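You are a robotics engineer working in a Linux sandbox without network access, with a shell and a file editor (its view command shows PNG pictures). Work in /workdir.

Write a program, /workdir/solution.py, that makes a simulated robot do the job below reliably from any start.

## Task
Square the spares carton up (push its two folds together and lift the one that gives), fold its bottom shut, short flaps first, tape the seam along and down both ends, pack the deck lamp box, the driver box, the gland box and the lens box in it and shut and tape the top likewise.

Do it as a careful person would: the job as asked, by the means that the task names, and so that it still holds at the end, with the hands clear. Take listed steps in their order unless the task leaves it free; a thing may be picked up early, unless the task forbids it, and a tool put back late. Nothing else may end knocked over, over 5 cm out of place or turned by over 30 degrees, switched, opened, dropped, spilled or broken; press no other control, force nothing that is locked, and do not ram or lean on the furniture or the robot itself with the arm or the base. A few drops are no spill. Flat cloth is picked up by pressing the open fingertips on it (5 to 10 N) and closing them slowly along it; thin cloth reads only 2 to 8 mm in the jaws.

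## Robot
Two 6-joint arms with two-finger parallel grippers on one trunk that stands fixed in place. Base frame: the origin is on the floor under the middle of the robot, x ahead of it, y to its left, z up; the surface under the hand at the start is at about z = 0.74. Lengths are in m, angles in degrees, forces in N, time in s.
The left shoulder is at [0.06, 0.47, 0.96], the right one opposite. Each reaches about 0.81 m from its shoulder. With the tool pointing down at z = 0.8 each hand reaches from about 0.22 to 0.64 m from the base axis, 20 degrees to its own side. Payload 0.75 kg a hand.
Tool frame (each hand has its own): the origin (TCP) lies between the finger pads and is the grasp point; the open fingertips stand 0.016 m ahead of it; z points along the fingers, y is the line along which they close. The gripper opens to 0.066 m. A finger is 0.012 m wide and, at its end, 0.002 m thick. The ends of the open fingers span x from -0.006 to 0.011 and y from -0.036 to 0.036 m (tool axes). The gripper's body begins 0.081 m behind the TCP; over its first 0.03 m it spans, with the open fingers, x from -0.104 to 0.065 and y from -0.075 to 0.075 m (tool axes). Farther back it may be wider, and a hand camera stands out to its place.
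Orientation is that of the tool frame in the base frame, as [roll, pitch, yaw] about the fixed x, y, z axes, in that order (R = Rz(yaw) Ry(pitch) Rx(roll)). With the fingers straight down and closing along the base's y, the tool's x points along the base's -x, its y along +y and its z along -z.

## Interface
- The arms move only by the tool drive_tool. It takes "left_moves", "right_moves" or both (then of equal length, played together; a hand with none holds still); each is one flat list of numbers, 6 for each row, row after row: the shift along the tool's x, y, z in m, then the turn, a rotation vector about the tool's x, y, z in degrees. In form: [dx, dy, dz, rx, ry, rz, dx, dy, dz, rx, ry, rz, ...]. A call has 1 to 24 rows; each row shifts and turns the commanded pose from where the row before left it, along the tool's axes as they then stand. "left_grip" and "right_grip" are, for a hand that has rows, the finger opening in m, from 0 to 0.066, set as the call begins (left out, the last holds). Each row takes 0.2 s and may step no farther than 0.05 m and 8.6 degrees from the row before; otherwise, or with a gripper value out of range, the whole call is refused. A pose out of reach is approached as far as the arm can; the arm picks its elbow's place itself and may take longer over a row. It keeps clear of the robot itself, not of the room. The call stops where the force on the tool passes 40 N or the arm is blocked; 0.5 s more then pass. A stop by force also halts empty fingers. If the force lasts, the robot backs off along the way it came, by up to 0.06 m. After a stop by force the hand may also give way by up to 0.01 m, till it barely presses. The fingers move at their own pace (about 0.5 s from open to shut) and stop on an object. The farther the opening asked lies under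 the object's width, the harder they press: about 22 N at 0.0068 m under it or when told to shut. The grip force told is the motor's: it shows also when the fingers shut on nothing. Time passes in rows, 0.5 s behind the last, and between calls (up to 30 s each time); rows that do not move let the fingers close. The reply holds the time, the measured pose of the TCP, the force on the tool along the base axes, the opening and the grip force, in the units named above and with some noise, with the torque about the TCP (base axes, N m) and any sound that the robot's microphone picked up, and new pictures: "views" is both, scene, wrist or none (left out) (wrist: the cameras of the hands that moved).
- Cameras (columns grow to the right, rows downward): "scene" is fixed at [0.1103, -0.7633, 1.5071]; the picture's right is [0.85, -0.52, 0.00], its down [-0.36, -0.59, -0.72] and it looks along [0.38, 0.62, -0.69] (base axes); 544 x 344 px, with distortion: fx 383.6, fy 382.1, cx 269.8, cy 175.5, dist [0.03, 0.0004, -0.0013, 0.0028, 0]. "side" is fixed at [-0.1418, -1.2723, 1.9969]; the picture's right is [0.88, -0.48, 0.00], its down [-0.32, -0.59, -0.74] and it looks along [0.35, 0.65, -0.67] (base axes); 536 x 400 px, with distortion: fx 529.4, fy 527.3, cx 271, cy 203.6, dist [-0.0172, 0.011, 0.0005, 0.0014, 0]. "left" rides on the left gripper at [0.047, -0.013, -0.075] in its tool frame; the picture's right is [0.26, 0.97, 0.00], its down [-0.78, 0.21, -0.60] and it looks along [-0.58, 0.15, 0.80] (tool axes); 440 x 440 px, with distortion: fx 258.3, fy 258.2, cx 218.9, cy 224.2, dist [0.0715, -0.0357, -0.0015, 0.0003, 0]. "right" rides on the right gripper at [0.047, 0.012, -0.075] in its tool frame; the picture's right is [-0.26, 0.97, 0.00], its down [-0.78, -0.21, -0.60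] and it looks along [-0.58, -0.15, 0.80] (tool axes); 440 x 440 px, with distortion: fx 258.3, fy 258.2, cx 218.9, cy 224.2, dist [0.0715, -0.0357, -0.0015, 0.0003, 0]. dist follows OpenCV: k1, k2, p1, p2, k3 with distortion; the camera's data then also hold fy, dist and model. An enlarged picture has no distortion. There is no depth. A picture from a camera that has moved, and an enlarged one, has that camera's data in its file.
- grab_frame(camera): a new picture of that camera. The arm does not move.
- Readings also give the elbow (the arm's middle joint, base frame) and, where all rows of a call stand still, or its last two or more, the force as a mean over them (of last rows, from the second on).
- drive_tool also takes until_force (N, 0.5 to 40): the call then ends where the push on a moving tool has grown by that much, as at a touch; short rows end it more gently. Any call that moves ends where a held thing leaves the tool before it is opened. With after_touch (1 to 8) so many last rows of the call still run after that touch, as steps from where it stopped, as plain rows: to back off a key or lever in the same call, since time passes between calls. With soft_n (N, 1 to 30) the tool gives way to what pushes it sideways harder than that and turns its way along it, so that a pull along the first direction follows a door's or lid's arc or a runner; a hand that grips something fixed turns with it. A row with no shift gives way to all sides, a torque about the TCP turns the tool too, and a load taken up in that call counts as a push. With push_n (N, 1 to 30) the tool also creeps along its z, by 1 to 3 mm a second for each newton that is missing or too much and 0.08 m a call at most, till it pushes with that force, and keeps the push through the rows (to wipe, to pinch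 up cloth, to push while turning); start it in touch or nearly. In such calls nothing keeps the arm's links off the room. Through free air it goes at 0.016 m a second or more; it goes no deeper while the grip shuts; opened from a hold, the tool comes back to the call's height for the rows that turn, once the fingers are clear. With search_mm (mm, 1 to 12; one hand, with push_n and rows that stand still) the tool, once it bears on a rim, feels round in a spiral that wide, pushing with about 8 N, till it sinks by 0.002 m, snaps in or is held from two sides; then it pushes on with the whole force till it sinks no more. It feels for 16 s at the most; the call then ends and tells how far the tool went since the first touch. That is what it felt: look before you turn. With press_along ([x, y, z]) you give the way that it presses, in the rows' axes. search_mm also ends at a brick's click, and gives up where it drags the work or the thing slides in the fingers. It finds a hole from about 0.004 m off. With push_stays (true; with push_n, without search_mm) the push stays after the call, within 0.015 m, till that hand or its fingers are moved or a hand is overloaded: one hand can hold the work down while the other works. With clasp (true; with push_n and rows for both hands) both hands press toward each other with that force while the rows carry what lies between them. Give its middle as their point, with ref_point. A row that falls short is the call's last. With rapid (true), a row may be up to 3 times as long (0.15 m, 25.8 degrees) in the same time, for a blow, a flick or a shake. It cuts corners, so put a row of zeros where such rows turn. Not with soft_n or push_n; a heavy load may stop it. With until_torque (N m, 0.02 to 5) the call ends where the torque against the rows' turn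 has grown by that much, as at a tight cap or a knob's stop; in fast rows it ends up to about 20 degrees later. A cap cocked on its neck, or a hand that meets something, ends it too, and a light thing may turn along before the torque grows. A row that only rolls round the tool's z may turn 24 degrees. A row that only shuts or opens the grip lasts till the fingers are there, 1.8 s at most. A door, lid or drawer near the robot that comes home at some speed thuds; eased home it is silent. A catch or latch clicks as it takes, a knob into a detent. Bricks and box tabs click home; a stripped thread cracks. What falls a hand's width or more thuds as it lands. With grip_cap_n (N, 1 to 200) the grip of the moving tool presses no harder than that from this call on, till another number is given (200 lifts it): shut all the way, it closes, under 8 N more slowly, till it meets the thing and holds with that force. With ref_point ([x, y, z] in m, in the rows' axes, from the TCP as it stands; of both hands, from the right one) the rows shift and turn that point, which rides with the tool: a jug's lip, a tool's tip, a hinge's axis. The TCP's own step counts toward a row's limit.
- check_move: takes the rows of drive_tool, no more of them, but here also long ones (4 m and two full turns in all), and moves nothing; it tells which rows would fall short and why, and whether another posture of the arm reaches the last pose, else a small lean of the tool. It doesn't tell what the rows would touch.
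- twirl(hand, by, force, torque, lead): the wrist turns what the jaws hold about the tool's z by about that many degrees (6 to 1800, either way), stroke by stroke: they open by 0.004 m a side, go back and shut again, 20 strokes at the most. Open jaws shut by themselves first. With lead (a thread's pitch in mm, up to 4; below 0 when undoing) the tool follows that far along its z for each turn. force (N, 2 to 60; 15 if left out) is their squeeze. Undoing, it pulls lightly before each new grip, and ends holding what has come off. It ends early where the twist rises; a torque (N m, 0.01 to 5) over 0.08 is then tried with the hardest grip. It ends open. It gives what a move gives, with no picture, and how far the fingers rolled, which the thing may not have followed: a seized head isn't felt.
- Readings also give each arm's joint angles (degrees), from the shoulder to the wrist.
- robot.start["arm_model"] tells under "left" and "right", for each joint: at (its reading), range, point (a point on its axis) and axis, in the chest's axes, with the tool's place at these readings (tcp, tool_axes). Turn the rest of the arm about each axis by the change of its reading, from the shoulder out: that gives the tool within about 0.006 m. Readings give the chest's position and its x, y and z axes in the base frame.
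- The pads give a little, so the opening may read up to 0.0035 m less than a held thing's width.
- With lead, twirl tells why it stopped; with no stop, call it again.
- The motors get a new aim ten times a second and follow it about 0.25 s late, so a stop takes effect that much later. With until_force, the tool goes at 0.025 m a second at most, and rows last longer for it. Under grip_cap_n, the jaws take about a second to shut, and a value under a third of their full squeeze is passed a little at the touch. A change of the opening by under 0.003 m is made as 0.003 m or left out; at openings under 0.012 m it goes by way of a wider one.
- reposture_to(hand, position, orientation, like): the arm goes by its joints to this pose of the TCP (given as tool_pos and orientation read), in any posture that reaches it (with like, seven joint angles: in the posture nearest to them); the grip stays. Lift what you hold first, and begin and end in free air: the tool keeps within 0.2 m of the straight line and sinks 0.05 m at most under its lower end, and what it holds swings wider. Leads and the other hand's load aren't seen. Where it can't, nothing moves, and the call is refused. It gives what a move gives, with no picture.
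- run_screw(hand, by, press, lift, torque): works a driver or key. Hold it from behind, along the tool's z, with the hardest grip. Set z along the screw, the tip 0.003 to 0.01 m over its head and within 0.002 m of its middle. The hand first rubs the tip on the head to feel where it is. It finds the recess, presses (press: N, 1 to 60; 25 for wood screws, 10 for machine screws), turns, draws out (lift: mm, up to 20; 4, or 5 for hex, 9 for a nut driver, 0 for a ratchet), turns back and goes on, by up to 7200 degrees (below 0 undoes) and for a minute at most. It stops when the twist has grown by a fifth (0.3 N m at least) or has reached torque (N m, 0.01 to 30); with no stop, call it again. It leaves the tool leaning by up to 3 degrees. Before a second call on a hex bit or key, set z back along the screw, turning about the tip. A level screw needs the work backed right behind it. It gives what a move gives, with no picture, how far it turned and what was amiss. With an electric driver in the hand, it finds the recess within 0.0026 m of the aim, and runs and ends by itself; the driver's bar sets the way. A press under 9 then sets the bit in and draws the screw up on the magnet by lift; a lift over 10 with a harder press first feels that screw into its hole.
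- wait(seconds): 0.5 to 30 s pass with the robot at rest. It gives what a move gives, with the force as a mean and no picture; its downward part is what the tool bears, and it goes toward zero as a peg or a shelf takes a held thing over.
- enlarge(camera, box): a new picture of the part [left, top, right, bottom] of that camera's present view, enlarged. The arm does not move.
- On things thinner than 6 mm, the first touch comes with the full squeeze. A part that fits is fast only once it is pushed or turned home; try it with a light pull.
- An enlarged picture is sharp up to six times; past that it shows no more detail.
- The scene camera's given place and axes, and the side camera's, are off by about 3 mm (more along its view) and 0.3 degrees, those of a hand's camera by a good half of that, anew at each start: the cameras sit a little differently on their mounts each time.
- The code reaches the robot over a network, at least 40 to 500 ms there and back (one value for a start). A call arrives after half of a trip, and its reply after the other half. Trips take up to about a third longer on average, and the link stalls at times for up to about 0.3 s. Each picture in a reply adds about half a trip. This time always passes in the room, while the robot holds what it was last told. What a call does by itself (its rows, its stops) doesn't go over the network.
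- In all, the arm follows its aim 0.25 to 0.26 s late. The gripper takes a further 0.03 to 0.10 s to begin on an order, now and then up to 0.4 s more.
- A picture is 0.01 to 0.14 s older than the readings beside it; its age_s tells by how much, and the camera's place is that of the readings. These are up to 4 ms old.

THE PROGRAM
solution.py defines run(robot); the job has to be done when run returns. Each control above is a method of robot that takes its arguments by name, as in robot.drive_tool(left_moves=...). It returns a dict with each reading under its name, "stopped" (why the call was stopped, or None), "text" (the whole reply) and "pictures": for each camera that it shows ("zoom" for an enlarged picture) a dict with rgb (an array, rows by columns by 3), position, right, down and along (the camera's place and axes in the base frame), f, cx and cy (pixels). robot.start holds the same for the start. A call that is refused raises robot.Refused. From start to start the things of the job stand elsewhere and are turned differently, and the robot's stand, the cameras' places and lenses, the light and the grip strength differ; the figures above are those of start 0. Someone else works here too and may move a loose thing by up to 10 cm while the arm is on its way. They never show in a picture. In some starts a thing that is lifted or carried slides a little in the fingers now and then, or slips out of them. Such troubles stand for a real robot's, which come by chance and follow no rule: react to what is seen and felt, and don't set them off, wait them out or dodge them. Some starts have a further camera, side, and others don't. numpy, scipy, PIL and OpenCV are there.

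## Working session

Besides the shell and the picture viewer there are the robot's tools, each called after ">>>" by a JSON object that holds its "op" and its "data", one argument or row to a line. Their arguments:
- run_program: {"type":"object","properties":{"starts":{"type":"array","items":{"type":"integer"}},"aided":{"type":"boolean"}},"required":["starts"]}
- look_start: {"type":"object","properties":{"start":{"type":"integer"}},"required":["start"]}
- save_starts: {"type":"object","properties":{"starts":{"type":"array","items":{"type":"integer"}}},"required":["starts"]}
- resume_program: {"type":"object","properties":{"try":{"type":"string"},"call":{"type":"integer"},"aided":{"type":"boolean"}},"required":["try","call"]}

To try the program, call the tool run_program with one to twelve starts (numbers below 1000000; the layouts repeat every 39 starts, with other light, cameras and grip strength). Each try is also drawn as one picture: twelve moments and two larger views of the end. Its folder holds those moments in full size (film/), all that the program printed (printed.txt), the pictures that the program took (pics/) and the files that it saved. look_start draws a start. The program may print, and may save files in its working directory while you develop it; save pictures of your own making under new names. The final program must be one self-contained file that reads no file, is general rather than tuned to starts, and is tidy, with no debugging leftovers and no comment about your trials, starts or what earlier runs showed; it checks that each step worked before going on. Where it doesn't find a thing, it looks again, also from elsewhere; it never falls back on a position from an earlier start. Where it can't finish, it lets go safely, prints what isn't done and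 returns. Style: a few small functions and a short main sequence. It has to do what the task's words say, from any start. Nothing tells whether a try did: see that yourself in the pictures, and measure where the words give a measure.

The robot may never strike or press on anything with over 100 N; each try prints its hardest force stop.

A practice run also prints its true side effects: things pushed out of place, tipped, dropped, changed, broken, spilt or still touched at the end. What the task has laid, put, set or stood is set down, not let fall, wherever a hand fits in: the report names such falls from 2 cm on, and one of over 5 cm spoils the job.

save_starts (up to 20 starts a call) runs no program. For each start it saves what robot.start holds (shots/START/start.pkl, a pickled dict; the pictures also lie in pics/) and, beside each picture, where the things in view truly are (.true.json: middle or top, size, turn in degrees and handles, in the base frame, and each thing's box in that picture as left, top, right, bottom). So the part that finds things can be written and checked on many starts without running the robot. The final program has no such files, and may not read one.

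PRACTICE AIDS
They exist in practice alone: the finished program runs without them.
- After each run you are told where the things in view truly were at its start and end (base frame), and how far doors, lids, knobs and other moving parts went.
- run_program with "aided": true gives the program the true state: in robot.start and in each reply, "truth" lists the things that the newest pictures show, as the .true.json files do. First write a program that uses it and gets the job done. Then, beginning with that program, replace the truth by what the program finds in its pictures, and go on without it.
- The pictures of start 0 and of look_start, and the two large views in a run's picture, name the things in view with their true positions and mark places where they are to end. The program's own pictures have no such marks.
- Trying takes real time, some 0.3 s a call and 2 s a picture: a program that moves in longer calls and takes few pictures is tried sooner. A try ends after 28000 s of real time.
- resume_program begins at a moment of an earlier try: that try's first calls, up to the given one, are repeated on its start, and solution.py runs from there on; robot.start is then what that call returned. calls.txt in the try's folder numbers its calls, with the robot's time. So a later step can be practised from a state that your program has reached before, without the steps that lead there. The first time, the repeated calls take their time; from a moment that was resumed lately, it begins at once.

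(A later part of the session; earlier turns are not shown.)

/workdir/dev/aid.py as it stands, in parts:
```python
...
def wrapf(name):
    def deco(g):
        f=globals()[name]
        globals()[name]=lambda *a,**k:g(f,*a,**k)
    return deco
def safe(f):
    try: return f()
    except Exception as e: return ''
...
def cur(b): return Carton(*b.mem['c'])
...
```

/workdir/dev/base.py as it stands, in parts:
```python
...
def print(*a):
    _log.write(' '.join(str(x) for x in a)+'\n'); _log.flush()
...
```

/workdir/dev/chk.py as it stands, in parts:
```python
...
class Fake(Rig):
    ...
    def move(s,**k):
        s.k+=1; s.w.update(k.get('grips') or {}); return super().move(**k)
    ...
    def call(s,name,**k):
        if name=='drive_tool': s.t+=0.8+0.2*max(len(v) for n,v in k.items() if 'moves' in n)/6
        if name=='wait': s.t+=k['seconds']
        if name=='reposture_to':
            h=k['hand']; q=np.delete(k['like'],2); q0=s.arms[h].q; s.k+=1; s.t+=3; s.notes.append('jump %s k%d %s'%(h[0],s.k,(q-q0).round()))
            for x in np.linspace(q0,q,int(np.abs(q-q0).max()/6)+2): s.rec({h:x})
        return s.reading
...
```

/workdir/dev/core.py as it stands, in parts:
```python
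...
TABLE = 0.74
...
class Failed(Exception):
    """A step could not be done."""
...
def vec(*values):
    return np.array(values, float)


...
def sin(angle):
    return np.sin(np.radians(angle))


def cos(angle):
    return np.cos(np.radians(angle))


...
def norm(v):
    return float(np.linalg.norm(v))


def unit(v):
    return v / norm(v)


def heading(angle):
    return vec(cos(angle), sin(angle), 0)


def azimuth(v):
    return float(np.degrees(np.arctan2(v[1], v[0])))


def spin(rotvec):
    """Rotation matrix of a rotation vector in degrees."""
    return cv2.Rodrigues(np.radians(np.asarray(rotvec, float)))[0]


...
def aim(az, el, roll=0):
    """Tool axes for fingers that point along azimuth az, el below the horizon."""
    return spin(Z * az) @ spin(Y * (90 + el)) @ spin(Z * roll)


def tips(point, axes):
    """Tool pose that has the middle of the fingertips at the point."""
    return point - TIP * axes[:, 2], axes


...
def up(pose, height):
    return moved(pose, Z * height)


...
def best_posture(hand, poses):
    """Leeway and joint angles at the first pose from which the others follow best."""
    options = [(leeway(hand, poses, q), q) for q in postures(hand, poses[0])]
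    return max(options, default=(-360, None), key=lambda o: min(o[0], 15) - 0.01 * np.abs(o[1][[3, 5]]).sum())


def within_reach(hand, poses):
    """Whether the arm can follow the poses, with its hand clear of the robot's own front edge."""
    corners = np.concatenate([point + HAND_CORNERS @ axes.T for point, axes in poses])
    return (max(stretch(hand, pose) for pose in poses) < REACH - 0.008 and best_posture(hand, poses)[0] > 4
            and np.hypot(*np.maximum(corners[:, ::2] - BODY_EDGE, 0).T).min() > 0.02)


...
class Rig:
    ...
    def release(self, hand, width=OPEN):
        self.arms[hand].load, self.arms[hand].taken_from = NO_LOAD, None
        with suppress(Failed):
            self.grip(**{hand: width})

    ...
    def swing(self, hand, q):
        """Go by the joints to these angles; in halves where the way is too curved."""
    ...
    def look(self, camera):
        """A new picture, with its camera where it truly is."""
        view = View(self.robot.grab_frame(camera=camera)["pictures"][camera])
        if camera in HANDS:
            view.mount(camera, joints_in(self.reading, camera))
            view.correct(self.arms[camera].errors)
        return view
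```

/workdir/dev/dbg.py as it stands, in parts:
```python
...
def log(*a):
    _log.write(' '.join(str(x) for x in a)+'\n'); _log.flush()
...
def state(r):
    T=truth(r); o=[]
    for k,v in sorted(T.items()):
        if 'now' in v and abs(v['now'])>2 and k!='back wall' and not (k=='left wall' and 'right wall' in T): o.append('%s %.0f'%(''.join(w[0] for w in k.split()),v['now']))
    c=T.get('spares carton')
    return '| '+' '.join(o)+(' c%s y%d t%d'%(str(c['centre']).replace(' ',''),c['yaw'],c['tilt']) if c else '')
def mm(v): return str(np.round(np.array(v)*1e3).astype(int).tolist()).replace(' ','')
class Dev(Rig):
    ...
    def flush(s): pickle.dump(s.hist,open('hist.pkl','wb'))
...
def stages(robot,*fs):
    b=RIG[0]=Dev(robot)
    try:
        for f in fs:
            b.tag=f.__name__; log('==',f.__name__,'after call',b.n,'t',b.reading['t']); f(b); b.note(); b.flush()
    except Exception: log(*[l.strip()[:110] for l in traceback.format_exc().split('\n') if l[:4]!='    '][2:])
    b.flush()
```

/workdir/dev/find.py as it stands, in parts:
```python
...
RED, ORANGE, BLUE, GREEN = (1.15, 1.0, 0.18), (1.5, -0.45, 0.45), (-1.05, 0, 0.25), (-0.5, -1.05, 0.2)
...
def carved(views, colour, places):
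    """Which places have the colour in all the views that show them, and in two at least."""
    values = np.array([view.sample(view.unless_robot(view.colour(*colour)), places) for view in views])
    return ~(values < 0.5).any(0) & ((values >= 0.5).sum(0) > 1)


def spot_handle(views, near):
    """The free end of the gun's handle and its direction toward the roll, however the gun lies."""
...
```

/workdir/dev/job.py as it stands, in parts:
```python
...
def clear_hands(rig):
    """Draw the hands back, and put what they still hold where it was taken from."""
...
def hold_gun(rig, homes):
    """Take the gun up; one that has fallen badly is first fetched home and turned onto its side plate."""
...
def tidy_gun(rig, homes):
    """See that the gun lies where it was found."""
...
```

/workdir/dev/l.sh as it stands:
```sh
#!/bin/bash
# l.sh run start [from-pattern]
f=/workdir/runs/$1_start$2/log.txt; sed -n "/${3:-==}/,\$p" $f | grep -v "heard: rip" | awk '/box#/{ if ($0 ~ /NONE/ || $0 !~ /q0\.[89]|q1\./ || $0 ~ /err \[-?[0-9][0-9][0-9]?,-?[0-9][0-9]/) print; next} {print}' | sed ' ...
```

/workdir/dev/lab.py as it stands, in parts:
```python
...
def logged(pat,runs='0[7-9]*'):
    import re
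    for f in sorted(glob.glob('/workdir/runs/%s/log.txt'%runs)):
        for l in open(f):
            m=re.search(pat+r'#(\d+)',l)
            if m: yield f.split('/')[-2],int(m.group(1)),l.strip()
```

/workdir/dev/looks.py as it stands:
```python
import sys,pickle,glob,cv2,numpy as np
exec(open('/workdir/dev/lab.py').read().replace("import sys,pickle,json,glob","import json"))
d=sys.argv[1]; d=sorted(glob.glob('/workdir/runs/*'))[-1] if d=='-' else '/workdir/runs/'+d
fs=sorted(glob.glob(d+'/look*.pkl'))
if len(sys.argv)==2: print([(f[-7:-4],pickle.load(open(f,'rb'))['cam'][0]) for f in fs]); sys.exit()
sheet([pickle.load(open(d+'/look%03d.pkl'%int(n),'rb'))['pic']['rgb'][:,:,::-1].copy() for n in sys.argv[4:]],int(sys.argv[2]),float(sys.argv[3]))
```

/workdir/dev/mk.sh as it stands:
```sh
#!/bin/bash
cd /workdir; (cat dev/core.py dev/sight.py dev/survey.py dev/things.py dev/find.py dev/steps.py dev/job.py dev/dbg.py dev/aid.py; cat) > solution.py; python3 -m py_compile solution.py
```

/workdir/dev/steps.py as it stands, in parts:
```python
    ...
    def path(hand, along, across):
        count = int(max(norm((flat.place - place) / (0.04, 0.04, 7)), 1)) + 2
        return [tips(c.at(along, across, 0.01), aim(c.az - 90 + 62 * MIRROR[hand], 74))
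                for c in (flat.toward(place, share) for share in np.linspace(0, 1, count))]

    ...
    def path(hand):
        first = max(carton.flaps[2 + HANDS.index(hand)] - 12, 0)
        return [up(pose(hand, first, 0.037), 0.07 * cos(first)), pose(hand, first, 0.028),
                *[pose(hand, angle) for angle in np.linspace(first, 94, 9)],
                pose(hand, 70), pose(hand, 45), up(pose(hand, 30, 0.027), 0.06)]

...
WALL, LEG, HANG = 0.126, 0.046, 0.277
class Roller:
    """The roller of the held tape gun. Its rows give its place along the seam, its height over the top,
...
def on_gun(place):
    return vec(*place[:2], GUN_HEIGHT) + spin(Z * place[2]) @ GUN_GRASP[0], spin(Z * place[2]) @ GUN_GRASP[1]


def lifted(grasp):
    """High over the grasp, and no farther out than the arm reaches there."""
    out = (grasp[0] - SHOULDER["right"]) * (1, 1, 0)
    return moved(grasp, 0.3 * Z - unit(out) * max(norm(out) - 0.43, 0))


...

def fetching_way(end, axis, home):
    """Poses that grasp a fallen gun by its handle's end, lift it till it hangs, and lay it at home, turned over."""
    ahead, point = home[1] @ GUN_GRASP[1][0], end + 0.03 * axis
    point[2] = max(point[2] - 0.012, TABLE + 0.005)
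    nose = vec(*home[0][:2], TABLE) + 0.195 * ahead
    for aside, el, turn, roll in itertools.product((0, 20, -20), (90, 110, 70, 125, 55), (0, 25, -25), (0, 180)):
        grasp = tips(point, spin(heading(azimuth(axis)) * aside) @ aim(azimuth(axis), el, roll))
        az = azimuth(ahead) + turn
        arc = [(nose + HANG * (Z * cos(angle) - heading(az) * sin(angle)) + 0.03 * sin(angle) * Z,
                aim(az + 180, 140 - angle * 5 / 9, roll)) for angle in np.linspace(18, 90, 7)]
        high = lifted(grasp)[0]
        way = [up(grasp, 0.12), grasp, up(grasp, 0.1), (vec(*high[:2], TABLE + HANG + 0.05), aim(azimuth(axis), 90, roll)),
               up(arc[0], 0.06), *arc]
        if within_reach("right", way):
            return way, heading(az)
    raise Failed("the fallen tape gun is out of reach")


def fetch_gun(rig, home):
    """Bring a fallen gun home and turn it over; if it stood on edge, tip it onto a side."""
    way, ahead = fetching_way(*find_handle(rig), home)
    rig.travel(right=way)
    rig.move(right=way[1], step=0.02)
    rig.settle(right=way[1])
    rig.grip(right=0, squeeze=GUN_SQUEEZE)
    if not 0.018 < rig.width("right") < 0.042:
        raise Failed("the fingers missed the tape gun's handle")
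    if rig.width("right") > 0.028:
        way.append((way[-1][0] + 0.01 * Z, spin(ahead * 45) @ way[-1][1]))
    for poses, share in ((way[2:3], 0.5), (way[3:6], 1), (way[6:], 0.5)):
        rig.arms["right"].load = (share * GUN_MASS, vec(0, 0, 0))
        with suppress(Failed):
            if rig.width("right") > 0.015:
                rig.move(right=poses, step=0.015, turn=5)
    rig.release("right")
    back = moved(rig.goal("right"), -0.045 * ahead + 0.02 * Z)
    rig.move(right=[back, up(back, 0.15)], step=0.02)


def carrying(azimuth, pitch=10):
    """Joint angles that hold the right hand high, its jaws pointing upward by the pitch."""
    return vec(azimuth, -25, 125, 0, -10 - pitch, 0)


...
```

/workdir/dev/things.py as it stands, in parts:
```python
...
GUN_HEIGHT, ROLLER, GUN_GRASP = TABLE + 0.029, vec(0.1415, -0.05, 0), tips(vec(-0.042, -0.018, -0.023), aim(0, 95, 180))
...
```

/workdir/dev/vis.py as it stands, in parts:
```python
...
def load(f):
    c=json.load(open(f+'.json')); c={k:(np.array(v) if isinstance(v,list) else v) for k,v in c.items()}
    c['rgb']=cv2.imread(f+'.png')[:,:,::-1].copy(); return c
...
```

```bash
cd /workdir/dev; cat >> aid.py <<'E'
def gun_state(b): t=b.T['red tape gun']; return '%s y%d t%d h%s'%(mm(t['centre']),t['yaw'],t['tilt'],mm(t['handles'][0]))
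@wrapf('spot_handle')
def _(f,vs,near):
    r=f(vs,near); b=RIG[0]; pickle.dump(near,open('near%03d.pkl'%b.n,'wb'))
    log('  handle#%d'%b.n,mm(near),r and '%s %s'%(mm(r[0]),r[1].round(2)),r and safe(lambda:'err %s'%mm(r[0]+0.06*r[1]-b.T['red tape gun']['handles'][0])),safe(lambda:gun_state(b))); return r
E
cat > /tmp/x1.py <<'E'
def s_drop(b):
    homes=[b.arms['right'].taken_from]; c=cur(b); rng=np.random.default_rng(SEED)
    for k in range(N):
        try:
            b.swing('right',carrying(0,58))
            roller=Roller(b,c,GUN_GRASP); q0=b.arms['right'].q; q1=best_posture('right',roller.path(roller.row, (-WALL, -LEG, -65, 6), (0, 0, 0, 0), (WALL, 0, 78, 15)))[1]
            s=rng.uniform(0.45,1); b.swing('right',q0+s*(q1-q0))
        except Failed as e: log('carry failed',e)
        b.release('right'); b.call('wait',seconds=2); b.look('scene'); log('DROP',k,'%.2f'%s,gun_state(b),'#%d'%b.n)
        clear_hands(b)
        b.quiet=k>1
        tidy_gun(b,homes); log('TIDY',gun_state(b),'t%.0f'%b.reading['t'],state(dict(truth=b.T.values())).split(' c[')[1]); b.flush()
        b.quiet=True
        hold_gun(b,homes)
SEED,N=1,6
def run(robot): stages(robot,s_drop)
E
./mk.sh < /tmp/x1.py
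```

```text
(no output)
```

>>> {"op": "resume_program", "data": {
  "try": "076_start0",
  "call": 223,
  "aided": true
}}

```text
start 0: the program ran to its end; ended at 890 s after 401 calls; force stops 0; side effects: wj gun on the floor; picture: runs/079_start0/film.png
truly, at the start (base frame, m): spares carton middle [0.434, -0.234, 0.742], turned -100.0 degrees; deck lamp box middle [0.365, -0.034, 0.761], turned -167.0 degrees; spares carton inside top [0.39, -0.227, 0.818], turned -100.0 degrees; driver box middle [0.467, -0.026, 0.755], turned -89.0 degrees; gland box middle [0.399, 0.186, 0.756], turned -107.0 degrees; lens box middle [0.571, 0.065, 0.753], turned -167.0 degrees; spares carton left bottom flap middle [0.356, -0.185, 0.748], turned to 0.0 degrees (shut 90.0, open 0.0); spares carton front bottom flap middle [0.346, -0.219, 0.742], turned to 0.0 degrees (shut 90.0, open 0.0); spares carton left wall middle [0.439, -0.2, 0.748], turned to 2.0 degrees (shut 90.0, open 0.0); spares carton back bottom flap middle [0.321, -0.367, 0.751], turned to 0.0 degrees (shut 90.0, open 0.0); spares carton back wall middle [0.409, -0.382, 0.751], turned to 178.0 degrees (shut 90.0, open 0.0); spares carton right bottom flap middle [0.319, -0.402, 0.744], turned to -0.0 degrees (shut 90.0, open 0.0); spares carton left top flap middle [0.523, -0.214, 0.748], turned to 0.0 degrees (shut 90.0, open 0.0); spares carton front top flap middle [0.521, -0.249, 0.742], turned to 0.0 degrees (shut 90.0, open 0.0); spares carton right wall middle [0.403, -0.417, 0.744], turned to 2.0 degrees (shut 90.0, open 0.0); spares carton back top flap middle [0.496, -0.397, 0.751], turned to 0.0 degrees (shut 90.0, open 0.0)
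truly, at the end (base frame, m): spares carton middle [0.287, -0.146, 0.866], turned -61.0 degrees; deck lamp box middle [0.459, 0.292, 0.761], turned -179.0 degrees; spares carton inside top [0.354, -0.108, 0.911], turned -61.0 degrees; driver box middle [0.377, 0.294, 0.755], turned -90.0 degrees; gland box middle [0.3, 0.292, 0.756], turned -180.0 degrees; lens box middle [0.543, 0.295, 0.753], turned 90.0 degrees; spares carton left bottom flap middle [0.318, -0.044, 0.915], turned to 87.2 degrees (shut 90.0, open 0.0); spares carton left wall middle [0.299, -0.011, 0.866], turned to 89.7 degrees (shut 90.0, open 0.0); spares carton front bottom flap middle [0.313, -0.131, 0.941], turned to 50.4 degrees (shut 90.0, open 0.0); spares carton back bottom flap middle [0.395, -0.086, 0.94], turned to 52.6 degrees (shut 90.0, open 0.0); spares carton right wall middle [0.409, -0.206, 0.866], turned to 89.7 degrees (shut 90.0, open 0.0); spares carton left top flap middle [0.299, -0.011, 0.782], turned to 0.0 degrees (shut 90.0, open 0.0); spares carton back wall middle [0.421, -0.071, 0.866], turned to 90.3 degrees (shut 90.0, open 0.0); spares carton right bottom flap middle [0.39, -0.172, 0.915], turned to 87.3 degrees (shut 90.0, open 0.0); spares carton right top flap middle [0.409, -0.206, 0.782], turned to 0.1 degrees (shut 90.0, open 0.0); spares carton front top flap middle [0.287, -0.146, 0.778], turned to 0.9 degrees (shut 90.0, open 0.0)
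truly, parts that move: spares carton left bottom flap turns from 90 (shut) to 0 (open) degrees: 0 at the start, 0 to 87.2 on the way, 87.2 at the end; spares carton front bottom flap turns from 90 (shut) to 0 (open) degrees: 0 at the start, 0 to 50.4 on the way, 50.4 at the end; spares carton left wall turns from 90 (shut) to 0 (open) degrees: 2 at the start, 2 to 89.7 on the way, 89.7 at the end; spares carton back bottom flap turns from 90 (shut) to 0 (open) degrees: 0 at the start, 0 to 52.6 on the way, 52.6 at the end; spares carton back wall turns from 90 (shut) to 0 (open) degrees: 178 at the start, 90.3 to 178 on the way, 90.3 at the end; spares carton right bottom flap turns from 90 (shut) to 0 (open) degrees: -0 at the start, -0 to 87.3 on the way, 87.3 at the end; spares carton left top flap turns from 90 (shut) to 0 (open) degrees: 0 at the start, 0 to 0 on the way, 0 at the end; spares carton front top flap turns from 90 (shut) to 0 (open) degrees: 0 at the start, 0 to 0.9 on the way, 0.9 at the end
Broke off: the tape gun wasn't found.
Broke off: the tape gun wasn't found.
Broke off: the tape gun wasn't found.
Broke off: the tape gun wasn't found.
Broke off: the tape gun wasn't found.
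Broke off: the tape gun wasn't found.
Broke off: the tape gun wasn't found.
Broke off: the tape gun wasn't found.
Broke off: the tape gun wasn't found.
```

```bash
cd /workdir; dev/l.sh 079 0 | cut -c1-150 | head -30; ls runs/079_start0/look* | head -3; head -20 runs/079_start0/calls.txt | tail -3
```

```text
== s_drop after call 223 t 357.8
   ! #227 heard: thud
DROP 0 0.73 [604,-434,789] y127 t90 h[661,-508,772] #229
  CLEAR None
#232 jump R[249,-567,1053] e[-2,1,4] F[-3,3,-4]  | bbf 53 fbf 50 lbf 87 rbf 87 rw 90 c[0.287,-0.146,0.866] y-61 t90
  gun#233  NONE q0.04 [0.604, -0.434, 0.789]
#234 R[281,-431,1047] e[-1,0,-1] F[-4,-1,-2]  | bbf 53 fbf 50 lbf 87 rbf 87 rw 90 c[0.287,-0.146,0.866] y-61 t90
  gun#235  NONE q0.31 [0.604, -0.434, 0.789]
#236 R[260,-599,1047] e[0,0,-1] F[-3,2,-2]  | bbf 53 fbf 50 lbf 87 rbf 87 rw 90 c[0.287,-0.146,0.866] y-61 t90
  gun#237  NONE q0.26 [0.604, -0.434, 0.789]
#238 R[129,-499,1048] e[2,-1,0] F[2,-1,3]  | bbf 53 fbf 50 lbf 87 rbf 87 rw 90 c[0.287,-0.146,0.866] y-61 t90
  gun#239  NONE q0.53 [0.604, -0.434, 0.789]
#240 R[405,-496,1047] e[-2,2,-2] F[-5,1,-3]  | bbf 53 fbf 50 lbf 87 rbf 87 rw 90 c[0.287,-0.146,0.866] y-61 t90
  gun#241  NONE q0.43 [0.604, -0.434, 0.789]
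#242 R[254,-566,1049] e[3,2,1] F[4,-2,2]  | bbf 53 fbf 50 lbf 87 rbf 87 rw 90 c[0.287,-0.146,0.866] y-61 t90
  gun#243  NONE q0.37 [0.604, -0.434, 0.789]
#244 R[283,-430,1049] e[0,1,1] F[-4,-1,-3]  | bbf 53 fbf 50 lbf 87 rbf 87 rw 90 c[0.287,-0.146,0.866] y-61 t90
  gun#245  NONE q0.30 [0.604, -0.434, 0.789]
#246 R[261,-599,1048] e[1,1,0] F[-4,2,-2]  | bbf 53 fbf 50 lbf 87 rbf 87 rw 90 c[0.287,-0.146,0.866] y-61 t90
  gun#247  NONE q0.27 [0.604, -0.434, 0.789]
#248 R[130,-500,1050] e[2,-2,2] F[2,-1,1]  | bbf 53 fbf 50 lbf 87 rbf 87 rw 90 c[0.287,-0.146,0.866] y-61 t90
  gun#249  NONE q0.51 [0.604, -0.434, 0.789]
#250 R[406,-497,1048] e[-2,0,0] F[-6,0,-3]  | bbf 53 fbf 50 lbf 87 rbf 87 rw 90 c[0.287,-0.146,0.866] y-61 t90
  gun#251  NONE q0.40 [0.604, -0.434, 0.789]
 >#251 t408 fetch_gun
#252 R[252,-567,1049] e[2,1,0] F[3,-2,1]  | bbf 53 fbf 50 lbf 87 rbf 87 rw 90 c[0.287,-0.146,0.866] y-61 t90
#254 R[506,-315,1076] e[-2,0,1] F[-6,-2,-4]  | bbf 53 fbf 50 lbf 87 rbf 87 rw 90 c[0.287,-0.146,0.866] y-61 t90
#256 R[433,-486,1088] e[2,1,2] F[7,-1,3]  | bbf 53 fbf 50 lbf 87 rbf 87 rw 90 c[0.287,-0.146,0.866] y-61 t90
#258 R[466,-687,1048] e[0,1,-1] F[-8,4,-4]  | bbf 53 fbf 50 lbf 87 lw 90 rbf 87 c[0.287,-0.146,0.866] y-61 t90
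  handle#259 [645,-500] [692,-551,747] [-0.53  0.74  0.41] err [-1,1,0] [604,-434,789] y127 t90 h[661,-508,772]
runs/079_start0/look229.pkl
runs/079_start0/look233.pkl
runs/079_start0/look235.pkl
18 27.2 s reposture_to
19 30.0 s reposture_to
20 30.0 s grab_frame
```

```bash
cd /workdir; sed -n '/handle#259/,$p' runs/079_start0/log.txt | sed 's/ | bbf.*//' | grep -v "gun#.*NONE" | cut -c1-150 | head -44
```

```text
  handle#259 [645,-500] [692,-551,747] [-0.53  0.74  0.41] err [-1,1,0] [604,-434,789] y127 t90 h[661,-508,772]
#260 R[672,-526,883] e[-1,-1,1] F[-11,0,-1] 
#261 R[673,-525,763] e[0,0,0] F[-3,0,1] 
#262 R[674,-525,763] e[1,0,0] F[-3,0,5] w34 
#263 R[674,-524,863] e[1,1,0] F[-1,0,-5] w34 
#265 R[537,-637,1016] e[2,0,3] F[2,-1,6] w34 
#267 R[353,-701,780] e[-1,-1,0] F[-5,5,0] w34 
   ! #268 heard: thud, thud
#268 R[353,-701,780] e[-1,-1,0] F[-3,4,1] 
#269 R[311,-714,949] e[0,1,-1] F[0,0,-4] 
#270 R[251,-570,1048] e[0,-2,-1] F[3,-1,2] 
#272 R[283,-431,1048] e[0,0,0] F[-4,-1,-2] 
#274 R[261,-598,1048] e[0,1,0] F[-3,3,-3] 
#276 R[129,-498,1048] e[2,-1,0] F[3,-2,1] 
#278 R[407,-496,1047] e[-1,2,-2] F[-5,0,-2] 
 >#279 t464 fetch_gun
#280 R[250,-567,1048] e[-1,0,0] F[3,-2,0] 
#282 R[271,-438,1074] e[2,-1,0] F[3,-1,4] 
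#284 R[184,-578,1098] e[0,1,0] F[-2,3,-3] 
#286 jump R[4,-671,1074] e[-1,-1,0] F[1,-4,3] 
  handle#287 [235,-665] None None [246,-737,782] y-154 t135 h[335,-705,785]
#288 R[281,-429,1049] e[-1,2,1] F[-3,0,-2] 
#290 R[260,-596,1049] e[0,3,1] F[-4,3,-2] 
#292 R[277,-449,1074] e[0,-1,0] F[4,0,3] 
#294 R[190,-586,1098] e[0,3,0] F[-2,3,-3] 
#296 jump R[10,-679,1075] e[0,-1,0] F[0,-5,3] 
  handle#297 [240,-675] None None [246,-737,782] y-154 t135 h[335,-705,785]
#298 R[127,-497,1051] e[-1,0,2] F[0,0,2] 
#300 R[235,-397,1074] e[0,0,0] F[-2,-2,-4] 
#302 R[133,-511,1086] e[-1,2,0] F[-1,1,-4] 
#304 jump R[-25,-635,1074] e[0,0,0] F[2,2,-2] 
  handle#305 [205,-625] None None [246,-737,782] y-154 t135 h[335,-705,785]
#306 R[404,-496,1048] e[-3,1,-1] F[-6,0,-2] 
  CLEAR the tape gun wasn't found
#308 L[236,90,1101] e[-1,5,11] F[1,0,0] 
#309 R[406,-496,1048] e[-1,1,-1] F[-5,1,-3] 
   ! leeway right -360
#309 R[406,-496,1048] e[-1,1,-1] F[-5,1,-3] 
#310 R[253,-569,1048] e[2,-2,-1] F[4,-1,1] 
#312 R[282,-432,1049] e[-1,-1,0] F[-5,0,-2] 
#314 R[260,-598,1048] e[0,1,0] F[-3,2,-2] 
#316 R[127,-500,1048] e[-1,-2,-1] F[3,-2,2] 
#318 R[405,-497,1049] e[-3,0,1] F[-6,0,-3] 
 >#319 t514 fetch_gun
```

View /workdir/runs/079_start0/film.png

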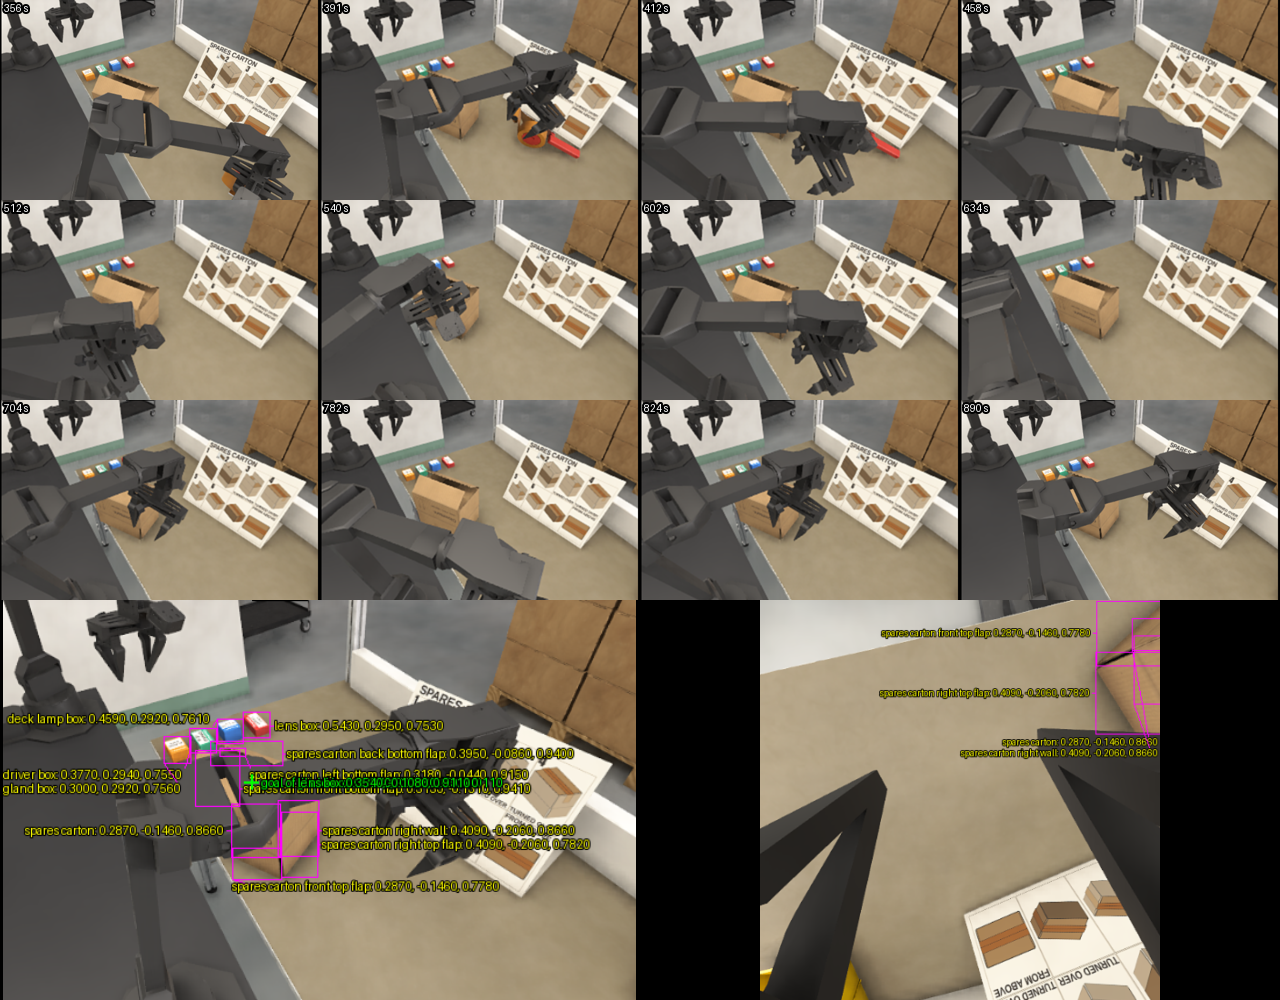

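```bash
cd /workdir; python3 - <<'E'
exec(open('/workdir/dev/lab.py').read())
H=pickle.load(open('/workdir/runs/079_start0/hist.pkl','rb')); last=0
for e in H:
    if 260<=e['n']<=270 and e['n']!=last:
        last=e['n']; t=e['T']['red tape gun']; A=e['arms']['right']; print(e['n'],mm(A['goal'][0]),A['goal'][1][:,2].round(2),mm(t['centre']),t['yaw'],t['tilt'],mm(t['handles'][0]),e['F']['right'])
E
grep -n "^26[0-9] " runs/079_start0/calls.txt; grep -n "^3[6-9] \|^4[0-6] " runs/079_start0/calls.txt
```

```text
260 [673,-525,883] [ 0.2  -0.28 -0.94] [604,-434,789] 127.0 90 [661,-508,772] [-11.3, 0.0, -1.1, 0.04, -0.09, 0.03]
261 [673,-525,763] [ 0.2  -0.28 -0.94] [604,-434,789] 127.0 90 [661,-508,772] [-2.6, -0.4, 1.3, 0.03, 0.11, 0.0]
262 [673,-525,763] [ 0.2  -0.28 -0.94] [605,-433,789] 128.0 90 [662,-507,772] [-3.2, 0.5, 5.2, -0.03, -0.25, 0.08]
263 [673,-525,863] [ 0.2  -0.28 -0.94] [610,-433,814] 126.0 90 [659,-500,859] [-0.9, -0.3, -5.1, -0.18, -0.23, 0.03]
265 [535,-637,1013] [ 0.61  0.21 -0.77] [568,-620,901] 21.0 90 [534,-632,989] [2.1, -0.9, 5.6, -0.02, 0.27, 0.12]
267 [354,-700,780] [-0.23  0.67 -0.71] [246,-737,782] -154.0 135 [335,-705,785] [-5.2, 5.1, 0.1, 0.0, -0.31, 0.05]
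268 [354,-700,780] [-0.23  0.67 -0.71] [246,-737,782] -154.0 135 [335,-705,785] [-3.0, 3.9, 1.4, 0.02, 0.07, 0.03]
269 [312,-714,950] [-0.23  0.67 -0.71] [246,-737,782] -154.0 135 [335,-705,785] [-0.1, 0.4, -3.8, -0.1, -0.02, 0.0]
270 [251,-568,1049] [-0.29  0.2  -0.93] [246,-737,782] -154.0 135 [335,-705,785] [3.1, -1.3, 1.5, -0.06, -0.14, 0.02]
260:260 422.6 s drive_tool
261:261 424.6 s drive_tool
262:262 426.8 s drive_tool
263:263 428.8 s drive_tool
264:264 434.1 s drive_tool
265:265 438.1 s drive_tool
266:266 443.5 s drive_tool
267:267 445.8 s drive_tool
268:268 447.8 s drive_tool
269:269 450.6 s drive_tool
36:36 57.3 s drive_tool
37:37 57.4 s grab_frame
38:38 59.3 s drive_tool
39:39 60.7 s drive_tool
40:40 61.8 s drive_tool
41:41 64.4 s drive_tool
42:42 66.2 s drive_tool
43:43 67.5 s drive_tool
44:44 68.7 s drive_tool
45:45 70.9 s drive_tool
46:46 71.0 s grab_frame
```

```bash
cd /workdir/dev; python3 - <<'E'
s=open('steps.py').read(); a=s.index('def fetching_way'); b=s.index('def fetch_gun')
s=s[:a]+'''def fetching_way(end, axis, home):
    """Poses that grasp a fallen gun by its handle's end, lift it till it hangs, and lay it down at home, nose first.
    It is turned over on the way, unless its handle slopes: then it stands on its roll, and lies down best so."""
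    point, over = end + 0.03 * axis, 180 * (abs(axis[2]) < 0.27)
    point[2] = max(point[2] - 0.012, TABLE + 0.005)
    nose = vec(*home[0][:2], TABLE) + 0.195 * home[1] @ GUN_GRASP[1][0]
    for aside, el, turn, roll in itertools.product((0, 20, -20), (90, 110, 70, 125, 55), (0, 25, -25), (0, 180)):
        grasp = tips(point, spin(heading(azimuth(axis)) * aside) @ aim(azimuth(axis), el, roll))
        az = azimuth(nose - home[0]) + turn
        arc = [(nose + HANG * (Z * cos(angle) - heading(az) * sin(angle)) + 0.03 * sin(angle) * Z,
                spin(heading(az - 90) * lean) @ aim(az + over, 90, roll))
               for angle, lean in ((18, 50), (30, 50), (42, 50), (54, 50), (66, 35), (78, 15), (90, 0))]
        way = [up(grasp, 0.12), grasp, up(grasp, 0.1),
               (vec(*lifted(grasp)[0][:2], TABLE + HANG + 0.05), aim(azimuth(axis), 90, roll)), up(arc[0], 0.06), *arc]
        if within_reach("right", way):
            return way, heading(az)
    raise Failed("the fallen tape gun is out of reach")


'''+s[b:]
s=s.replace("rig.move(right=poses, step=0.015, turn=5)","rig.move(right=poses, step=0.015, turn=5)")
open('steps.py','w').write(s)
s=open('aid.py').read()
s+='''@wrapf('fetch_gun')
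def _(f,b,h):
    try: return f(b,h)
    finally: log('  fetched#%d'%b.n,safe(lambda:gun_state(b)))
'''
open('aid.py','w').write(s)
E
cat > /tmp/c3.py <<'E'
exec(open('/workdir/dev/chk.py').read())
import time
for hp_ in (vec(0.46,-0.64,19),vec(0.4,-0.5,5),vec(0.52,-0.57,35)):
  home=on_gun(hp_); print(hp_)
  for x in np.arange(0.22,0.8,0.08):
    o=''
    for y in np.arange(-0.2,-0.95,-0.1):
        k=0
        for az in range(0,360,60):
            try: fetching_way(vec(x,y,0.76),heading(az),home); k+=1
            except Failed: pass
        o+=str(k)
    print('%.2f'%x,o,flush=True)
E
time timeout 500 python3 /tmp/c3.py
```

```text
[ 0.46 -0.64 19.  ]
0.22 23333222
0.30 66666666
0.38 66666666
0.46 66666666
0.54 66666666
0.62 66666662
0.70 25666420
0.78 00111000
[ 0.4 -0.5  5. ]
0.22 23333222
0.30 66666666
0.38 66666666
0.46 66666666
0.54 66666666
0.62 66666662
0.70 25666420
0.78 00111000
[ 0.52 -0.57 35.  ]
0.22 23333222
0.30 66666666
0.38 66666666
0.46 66666666
0.54 66666666
0.62 66666662
0.70 25666420
0.78 00111000
real	2m6.692s
user	2m6.813s
sys	0m0.052s
```

```bash
cd /workdir/dev; sed -i 's/b.quiet=k>1/b.quiet=True/' /tmp/x1.py; sed -i 's/SEED,N=1,6/SEED,N=1,8/' /tmp/x1.py; ./mk.sh < /tmp/x1.py
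```

```text
(no output)
```

>>> {"op": "resume_program", "data": {
  "try": "076_start0",
  "call": 223,
  "aided": true
}}

```text
start 0: the program ran to its end; ended at 1327 s after 505 calls; force stops 2, the hardest at 44 N; side effects: none; picture: runs/080_start0/film.png
truly, at the start (base frame, m): spares carton middle [0.434, -0.234, 0.742], turned -100.0 degrees; deck lamp box middle [0.365, -0.034, 0.761], turned -167.0 degrees; spares carton inside top [0.39, -0.227, 0.818], turned -100.0 degrees; driver box middle [0.467, -0.026, 0.755], turned -89.0 degrees; gland box middle [0.399, 0.186, 0.756], turned -107.0 degrees; lens box middle [0.571, 0.065, 0.753], turned -167.0 degrees; spares carton left bottom flap middle [0.356, -0.185, 0.748], turned to 0.0 degrees (shut 90.0, open 0.0); spares carton front bottom flap middle [0.346, -0.219, 0.742], turned to 0.0 degrees (shut 90.0, open 0.0); spares carton left wall middle [0.439, -0.2, 0.748], turned to 2.0 degrees (shut 90.0, open 0.0); spares carton back bottom flap middle [0.321, -0.367, 0.751], turned to 0.0 degrees (shut 90.0, open 0.0); spares carton back wall middle [0.409, -0.382, 0.751], turned to 178.0 degrees (shut 90.0, open 0.0); spares carton right bottom flap middle [0.319, -0.402, 0.744], turned to -0.0 degrees (shut 90.0, open 0.0); spares carton left top flap middle [0.523, -0.214, 0.748], turned to 0.0 degrees (shut 90.0, open 0.0); spares carton front top flap middle [0.521, -0.249, 0.742], turned to 0.0 degrees (shut 90.0, open 0.0); spares carton right wall middle [0.403, -0.417, 0.744], turned to 2.0 degrees (shut 90.0, open 0.0); spares carton back top flap middle [0.496, -0.397, 0.751], turned to 0.0 degrees (shut 90.0, open 0.0)
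truly, at the end (base frame, m): spares carton middle [0.287, -0.146, 0.866], turned -61.0 degrees; deck lamp box middle [0.459, 0.292, 0.761], turned -179.0 degrees; spares carton inside top [0.354, -0.108, 0.911], turned -61.0 degrees; driver box middle [0.377, 0.294, 0.755], turned -90.0 degrees; gland box middle [0.3, 0.292, 0.756], turned -180.0 degrees; lens box middle [0.543, 0.295, 0.753], turned 90.0 degrees; spares carton left bottom flap middle [0.318, -0.044, 0.915], turned to 87.2 degrees (shut 90.0, open 0.0); spares carton left wall middle [0.299, -0.011, 0.866], turned to 89.7 degrees (shut 90.0, open 0.0); red tape gun middle [0.468, -0.64, 0.769], turned 19.0 degrees; spares carton front bottom flap middle [0.313, -0.131, 0.941], turned to 50.4 degrees (shut 90.0, open 0.0); spares carton back bottom flap middle [0.395, -0.086, 0.94], turned to 52.6 degrees (shut 90.0, open 0.0); spares carton left top flap middle [0.299, -0.011, 0.782], turned to 0.0 degrees (shut 90.0, open 0.0); spares carton back wall middle [0.421, -0.071, 0.866], turned to 90.3 degrees (shut 90.0, open 0.0); spares carton right bottom flap middle [0.39, -0.172, 0.915], turned to 87.3 degrees (shut 90.0, open 0.0); spares carton front top flap middle [0.287, -0.146, 0.778], turned to 0.9 degrees (shut 90.0, open 0.0); spares carton back top flap middle [0.42, -0.071, 0.778], turned to 1.1 degrees (shut 90.0, open 0.0)
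truly, parts that move: spares carton left bottom flap turns from 90 (shut) to 0 (open) degrees: 0 at the start, 0 to 87.2 on the way, 87.2 at the end; spares carton front bottom flap turns from 90 (shut) to 0 (open) degrees: 0 at the start, 0 to 50.4 on the way, 50.4 at the end; spares carton left wall turns from 90 (shut) to 0 (open) degrees: 2 at the start, 2 to 89.7 on the way, 89.7 at the end; spares carton back bottom flap turns from 90 (shut) to 0 (open) degrees: 0 at the start, 0 to 52.6 on the way, 52.6 at the end; spares carton back wall turns from 90 (shut) to 0 (open) degrees: 178 at the start, 90.3 to 178 on the way, 90.3 at the end; spares carton right bottom flap turns from 90 (shut) to 0 (open) degrees: -0 at the start, -0 to 87.3 on the way, 87.3 at the end; spares carton left top flap turns from 90 (shut) to 0 (open) degrees: 0 at the start, 0 to 0 on the way, 0 at the end; spares carton front top flap turns from 90 (shut) to 0 (open) degrees: 0 at the start, 0 to 0.9 on the way, 0.9 at the end
Broke off: a move was cut short (stopped in row 5 (right hand): the held thing left the tool; the commanded pose is now the measured one).
Broke off: the fallen tape gun is out of reach.
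Broke off: a move was cut short (stopped in row 7 (right hand): the force on the tool passed its limit at 44 N (the readings are from after the stop); the commanded pose is now the measured one).
Broke off: the fallen tape gun is out of reach.
Broke off: the fallen tape gun is out of reach.
Broke off: a move was cut short (stopped in row 7 (right hand): the force on the tool passed its limit at 40 N (the readings are from after the stop); the commanded pose is now the measured one).
Broke off: the tape gun wasn't found.
```

```bash
cd /workdir; sed 's/ | bbf.*//' runs/080_start0/log.txt | grep -v "gun#.*NONE\|CLEAR None" | cut -c1-150 | head -90
```

```text
resumed 0.0000 ../079_start0/hist.pkl call 223
== s_drop after call 223 t 357.8
   ! #227 heard: thud
DROP 0 0.73 [625,-318,805] y147 t31 h[705,-351,845] #229
 >#251 t410 <lambda>
  handle#259 [665,-425] [709,-462,765] [-0.51  0.86  0.07] err [1,-4,0] [615,-334,769] y120 t0 h[677,-407,769]
  fetched#270 [470,-674,767] y20 t176 h[376,-689,761]
 >#280 t477 <lambda>
  handle#288 [370,-685] [323,-709,764] [0.95 0.33 0.02] err [4,-1,4] [470,-674,767] y20 t176 h[376,-689,761]
  fetched#299 [470,-638,769] y19 t0 h[388,-686,769]
  gun#301  [470,-640] 19 q0.89 err [0,-2] -0
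 >#301 t527 take_gun
  gun#303 hover [474,-641] 19 q0.72 err [4,-3] -0
 >#307 t541 <lambda>
  nudges  | across
  gun#321  [456,-646] 18 q0.89 err [0,-2] -1
TIDY [456,-644,769] y19 t0 h[373,-691,769] t568 0.287,-0.146,0.866] y-61 t90
  gun#323  [456,-646] 18 q0.89 err [0,-2] -1
 >#323 t569 take_gun
  gun#325 hover [461,-647] 18 q0.73 err [5,-3] -1
   ! #334 heard: thud
DROP 1 0.97 [542,-336,769] y139 t0 h[624,-384,769] #336
  gun#342  [542,-342] 139 q0.74 err [0,-6] -0
  gun#346  [542,-343] 138 q0.75 err [0,-7] -1
 >#346 t611 take_gun
  gun#348 hover [544,-341] 138 q0.82 err [2,-5] -1
 >#352 t624 <lambda>
  nudges  | across
  gun#365  [455,-645] 18 q0.89 err [-1,-2] -1
TIDY [456,-643,769] y19 t0 h[373,-690,769] t647 0.287,-0.146,0.866] y-61 t90
  gun#367  [456,-645] 18 q0.90 err [0,-2] -1
 >#367 t648 take_gun
  gun#369 hover [460,-646] 18 q0.75 err [4,-3] -1
   ! #378 heard: thud
DROP 2 0.53 [494,-411,1179] y69 t105 h[475,-427,1271] #380
  gun#386  [565,-393] 148 q0.76 err [-3,-5] -1
  gun#390  [565,-393] 148 q0.76 err [-3,-5] -1
 >#390 t689 take_gun
  gun#392 hover [567,-393] 148 q0.71 err [-1,-5] -1
 >#396 t702 <lambda>
  nudges  | across
#403 R[424,-677,943] e[0,0,0] F[2,0,2] w0 stopped in row 5 (right hand): the held thing left the tool; the commanded pose is now the measured one
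  CLEAR a move was cut short (stopped in row 5 (right hand): the held thing left the tool; the commanded pose is now the measured one)
 >#427 t769 <lambda>
  handle#435 [250,-610] [194,-593,756] [ 0.95 -0.29  0.15] err [25,-3,21] [313,-616,781] y-5 t90 h[226,-608,743]
  fetched#435 [313,-616,781] y-5 t90 h[226,-608,743]
  CLEAR the fallen tape gun is out of reach
 >#447 t806 <lambda>
  handle#455 [250,-615] [196,-594,755] [ 0.94 -0.29  0.16] err [26,-3,22] [313,-616,781] y-5 t90 h[226,-608,743]
#457 R[253,-605,812] e[0,0,0] F[-1,2,5] stopped in row 7 (right hand): the force on the tool passed its limit at 44 N (the readings are from after the
  fetched#457 [327,-620,793] y-7 t88 h[233,-609,781]
  CLEAR a move was cut short (stopped in row 7 (right hand): the force on the tool passed its limit at 44 N (the readings are from after the stop); th
 >#470 t847 <lambda>
  handle#478 [265,-595] [198,-561,752] [ 0.89 -0.42  0.19] err [13,-4,15] [323,-610,783] y-19 t90 h[239,-582,749]
  fetched#478 [323,-610,783] y-19 t90 h[239,-582,749]
  CLEAR the fallen tape gun is out of reach
 >#490 t885 <lambda>
  handle#498 [260,-590] [197,-560,752] [ 0.89 -0.41  0.19] err [11,-3,14] [323,-610,783] y-19 t90 h[239,-582,749]
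  fetched#498 [323,-610,783] y-19 t90 h[239,-582,749]
  CLEAR the fallen tape gun is out of reach
 >#510 t922 <lambda>
  handle#518 [260,-590] [221,-574,754] [ 0.89 -0.38  0.25] err [36,-15,20] [323,-610,783] y-19 t90 h[239,-582,749]
#520 R[275,-600,795] e[0,0,0] F[1,1,-1] stopped in row 7 (right hand): the force on the tool passed its limit at 40 N (the readings are from after the
  fetched#520 [334,-625,814] y-19 t90 h[255,-598,860]
  CLEAR a move was cut short (stopped in row 7 (right hand): the force on the tool passed its limit at 40 N (the readings are from after the stop); th
 >#533 t967 <lambda>
  handle#541 [265,-600] [184,-565,820] [ 0.93 -0.38 -0.04] err [3,-5,-11] [322,-617,806] y-22 t90 h[236,-582,829]
#549 R[356,-699,784] e[0,0,0] F[1,1,0] w0 stopped in row 24 (right hand): the held thing left the tool; the commanded pose is now the measured one
  fetched#551 [463,-657,786] y19 t90 h[377,-686,758]
 >#561 t1032 <lambda>
  handle#569 [375,-680] [325,-702,762] [0.95 0.3  0.1 ] err [4,2,9] [463,-657,786] y19 t90 h[377,-686,758]
#579 R[357,-698,805] e[0,0,0] F[0,0,-1] w0 stopped in row 23 (right hand): the held thing left the tool; the commanded pose is now the measured one
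  fetched#581 [440,-668,789] y18 t90 h[351,-697,772]
 >#591 t1099 <lambda>
  handle#599 [375,-695] [302,-712,759] [0.95 0.22 0.23] err [7,-1,1] [440,-668,789] y18 t90 h[351,-697,772]
  fetched#610 [477,-686,767] y11 t176 h[382,-688,761]
 >#620 t1172 <lambda>
  handle#628 [375,-685] None None [477,-686,767] y11 t176 h[382,-688,761]
  handle#634 [525,-720] None None [477,-686,767] y11 t176 h[382,-688,761]
  handle#642 [400,-665] None None [477,-686,767] y11 t176 h[382,-688,761]
  handle#650 [380,-685] None None [477,-686,767] y11 t176 h[382,-688,761]
  handle#656 [525,-720] None None [477,-686,767] y11 t176 h[382,-688,761]
  handle#664 [380,-680] None None [477,-686,767] y11 t176 h[382,-688,761]
  handle#670 [535,-725] None None [477,-686,767] y11 t176 h[382,-688,761]
  handle#678 [385,-680] None None [477,-686,767] y11 t176 h[382,-688,761]
  handle#684 [525,-725] None None [477,-686,767] y11 t176 h[382,-688,761]
  fetched#684 [477,-686,767] y11 t176 h[382,-688,761]
  CLEAR the tape gun wasn't found
 >#696 t1284 <lambda>
  handle#704 [375,-685] [329,-700,762] [0.98 0.18 0.02] err [6,-1,2] [477,-686,767] y11 t176 h[382,-688,761]
```

```bash
cd /workdir; cat > /tmp/s3.py <<'E'
exec(open('/workdir/dev/lab.py').read())
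import re
def dbg(views,near):
    places = vec(*near, TABLE) + np.moveaxis(np.mgrid[-0.22:0.22:0.005, -0.22:0.22:0.005, 0.008:0.3:0.005], 0, -1)
    labels, roll = ndimage.label(carved(views, RED, places))[0], places[carved(views, ORANGE, places)]
    o=[]
    for label in np.flatnonzero(np.bincount(labels.ravel()) > 120)[1:]:
        points = places[labels == label]
        middle, (spreads, axes) = points.mean(0), np.linalg.eigh(np.cov(points.T))
        beyond = (roll[np.linalg.norm(roll - middle, axis=1) < 0.19] - middle) @ axes[:, 2]
        o.append('n%d %s s%s z%.2f roll%d/%.0f'%(len(points),mm(middle),mm(np.sqrt(spreads)),axes[2,2],len(beyond),np.median(beyond)*1e3 if len(beyond) else 0))
    return o
for run,n,l in logged('handle',sys.argv[1]):
    ns=sorted(int(f[-7:-4]) for f in glob.glob('/workdir/runs/%s/look*.pkl'%run)); ns=[k for k in ns if k<=n][-3:]
    vs=[look(run,k) for k in ns]; near=pickle.load(open('/workdir/runs/%s/near%03d.pkl'%(run,n),'rb')); t=vs[-1][1]['T']['red tape gun']
    r=spot_handle([v for v,_ in vs],near); d=vec(*t['centre'])-t['handles'][0]
    print(n,'h',mm(t['handles'][0]),'t%d'%t['tilt'],r and 'err %s ang %.0f z%.2f'%(mm(r[0]+0.06*r[1]-t['handles'][0]),np.degrees(np.arccos(unit(d)@r[1])),r[1][2]),*(dbg([v for v,_ in vs],near) if len(sys.argv)>2 else []))
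E
python3 /tmp/s3.py '080*' 1; python3 dev/looks.py 080_start0 6 0.6 624 626 628 537 539 541
```

```text
259 h [677,-407,769] t0 err [1,-4,0] ang 11 z0.07 n1598 [595,-311,784] s[12,16,24] z0.74 roll1276/4 n1255 [678,-409,770] s[7,16,35] z0.07 roll1391/113
288 h [376,-689,761] t176 err [4,-1,4] ang 10 z0.02 n821 [377,-691,765] s[6,13,33] z-0.02 roll209/-154 n143 [515,-697,792] s[3,9,15] z0.52 roll354/-36
435 h [226,-608,743] t90 err [25,-3,21] ang 19 z0.15 n826 [254,-612,765] s[9,13,28] z-0.15 roll2465/-122
455 h [226,-608,743] t90 err [26,-3,22] ang 18 z0.16 n809 [254,-612,765] s[9,13,27] z-0.16 roll2455/-123
478 h [239,-582,749] t90 err [13,-4,15] ang 12 z0.19 n943 [264,-591,766] s[9,14,31] z-0.19 roll2289/-124
498 h [239,-582,749] t90 err [11,-3,14] ang 12 z0.19 n966 [263,-591,766] s[9,14,31] z-0.19 roll2250/-125
518 h [239,-582,749] t90 err [36,-15,20] ang 8 z0.25 n886 [269,-594,767] s[9,14,25] z-0.25 roll2361/-126
541 h [236,-582,829] t90 err [3,-5,-11] ang 12 z-0.04 n1686 [244,-589,818] s[9,18,41] z0.04 roll934/-146
569 h [377,-686,758] t90 err [4,2,9] ang 12 z0.10 n1232 [381,-684,767] s[8,16,33] z-0.10 roll1440/-127
599 h [351,-697,772] t90 err [7,-1,1] ang 6 z0.23 n1617 [364,-697,774] s[9,17,34] z-0.23 roll2369/-148
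628 h [382,-688,761] t176 None n765 [385,-690,764] s[6,12,34] z-0.02 roll166/-154 n136 [518,-716,792] s[3,9,14] z0.43 roll238/-35
634 h [382,-688,761] t176 None n758 [377,-693,765] s[6,13,32] z0.04 roll0/0 n122 [520,-717,792] s[3,9,12] z0.10 roll32/-116
642 h [382,-688,761] t176 None n759 [385,-690,763] s[6,11,34] z-0.02 roll137/-155
650 h [382,-688,761] t176 None n777 [384,-690,764] s[6,12,34] z-0.02 roll176/-155 n132 [519,-716,792] s[3,9,14] z0.39 roll254/-35
656 h [382,-688,761] t176 None n764 [377,-693,765] s[6,13,33] z0.04 roll0/0
664 h [382,-688,761] t176 None n754 [385,-690,763] s[6,12,34] z-0.02 roll181/-152
670 h [382,-688,761] t176 None n792 [376,-693,766] s[6,13,32] z0.05 roll0/0
678 h [382,-688,761] t176 None n752 [384,-690,763] s[6,12,33] z-0.02 roll166/-153 n130 [519,-716,792] s[3,9,14] z0.41 roll262/-32
684 h [382,-688,761] t176 None n771 [376,-693,765] s[6,13,32] z0.04 roll0/0 n121 [519,-717,792] s[3,9,12] z0.09 roll37/-122
704 h [382,-688,761] t176 err [6,-1,2] ang 10 z0.02 n759 [385,-690,763] s[6,12,34] z-0.02 roll215/-149
```

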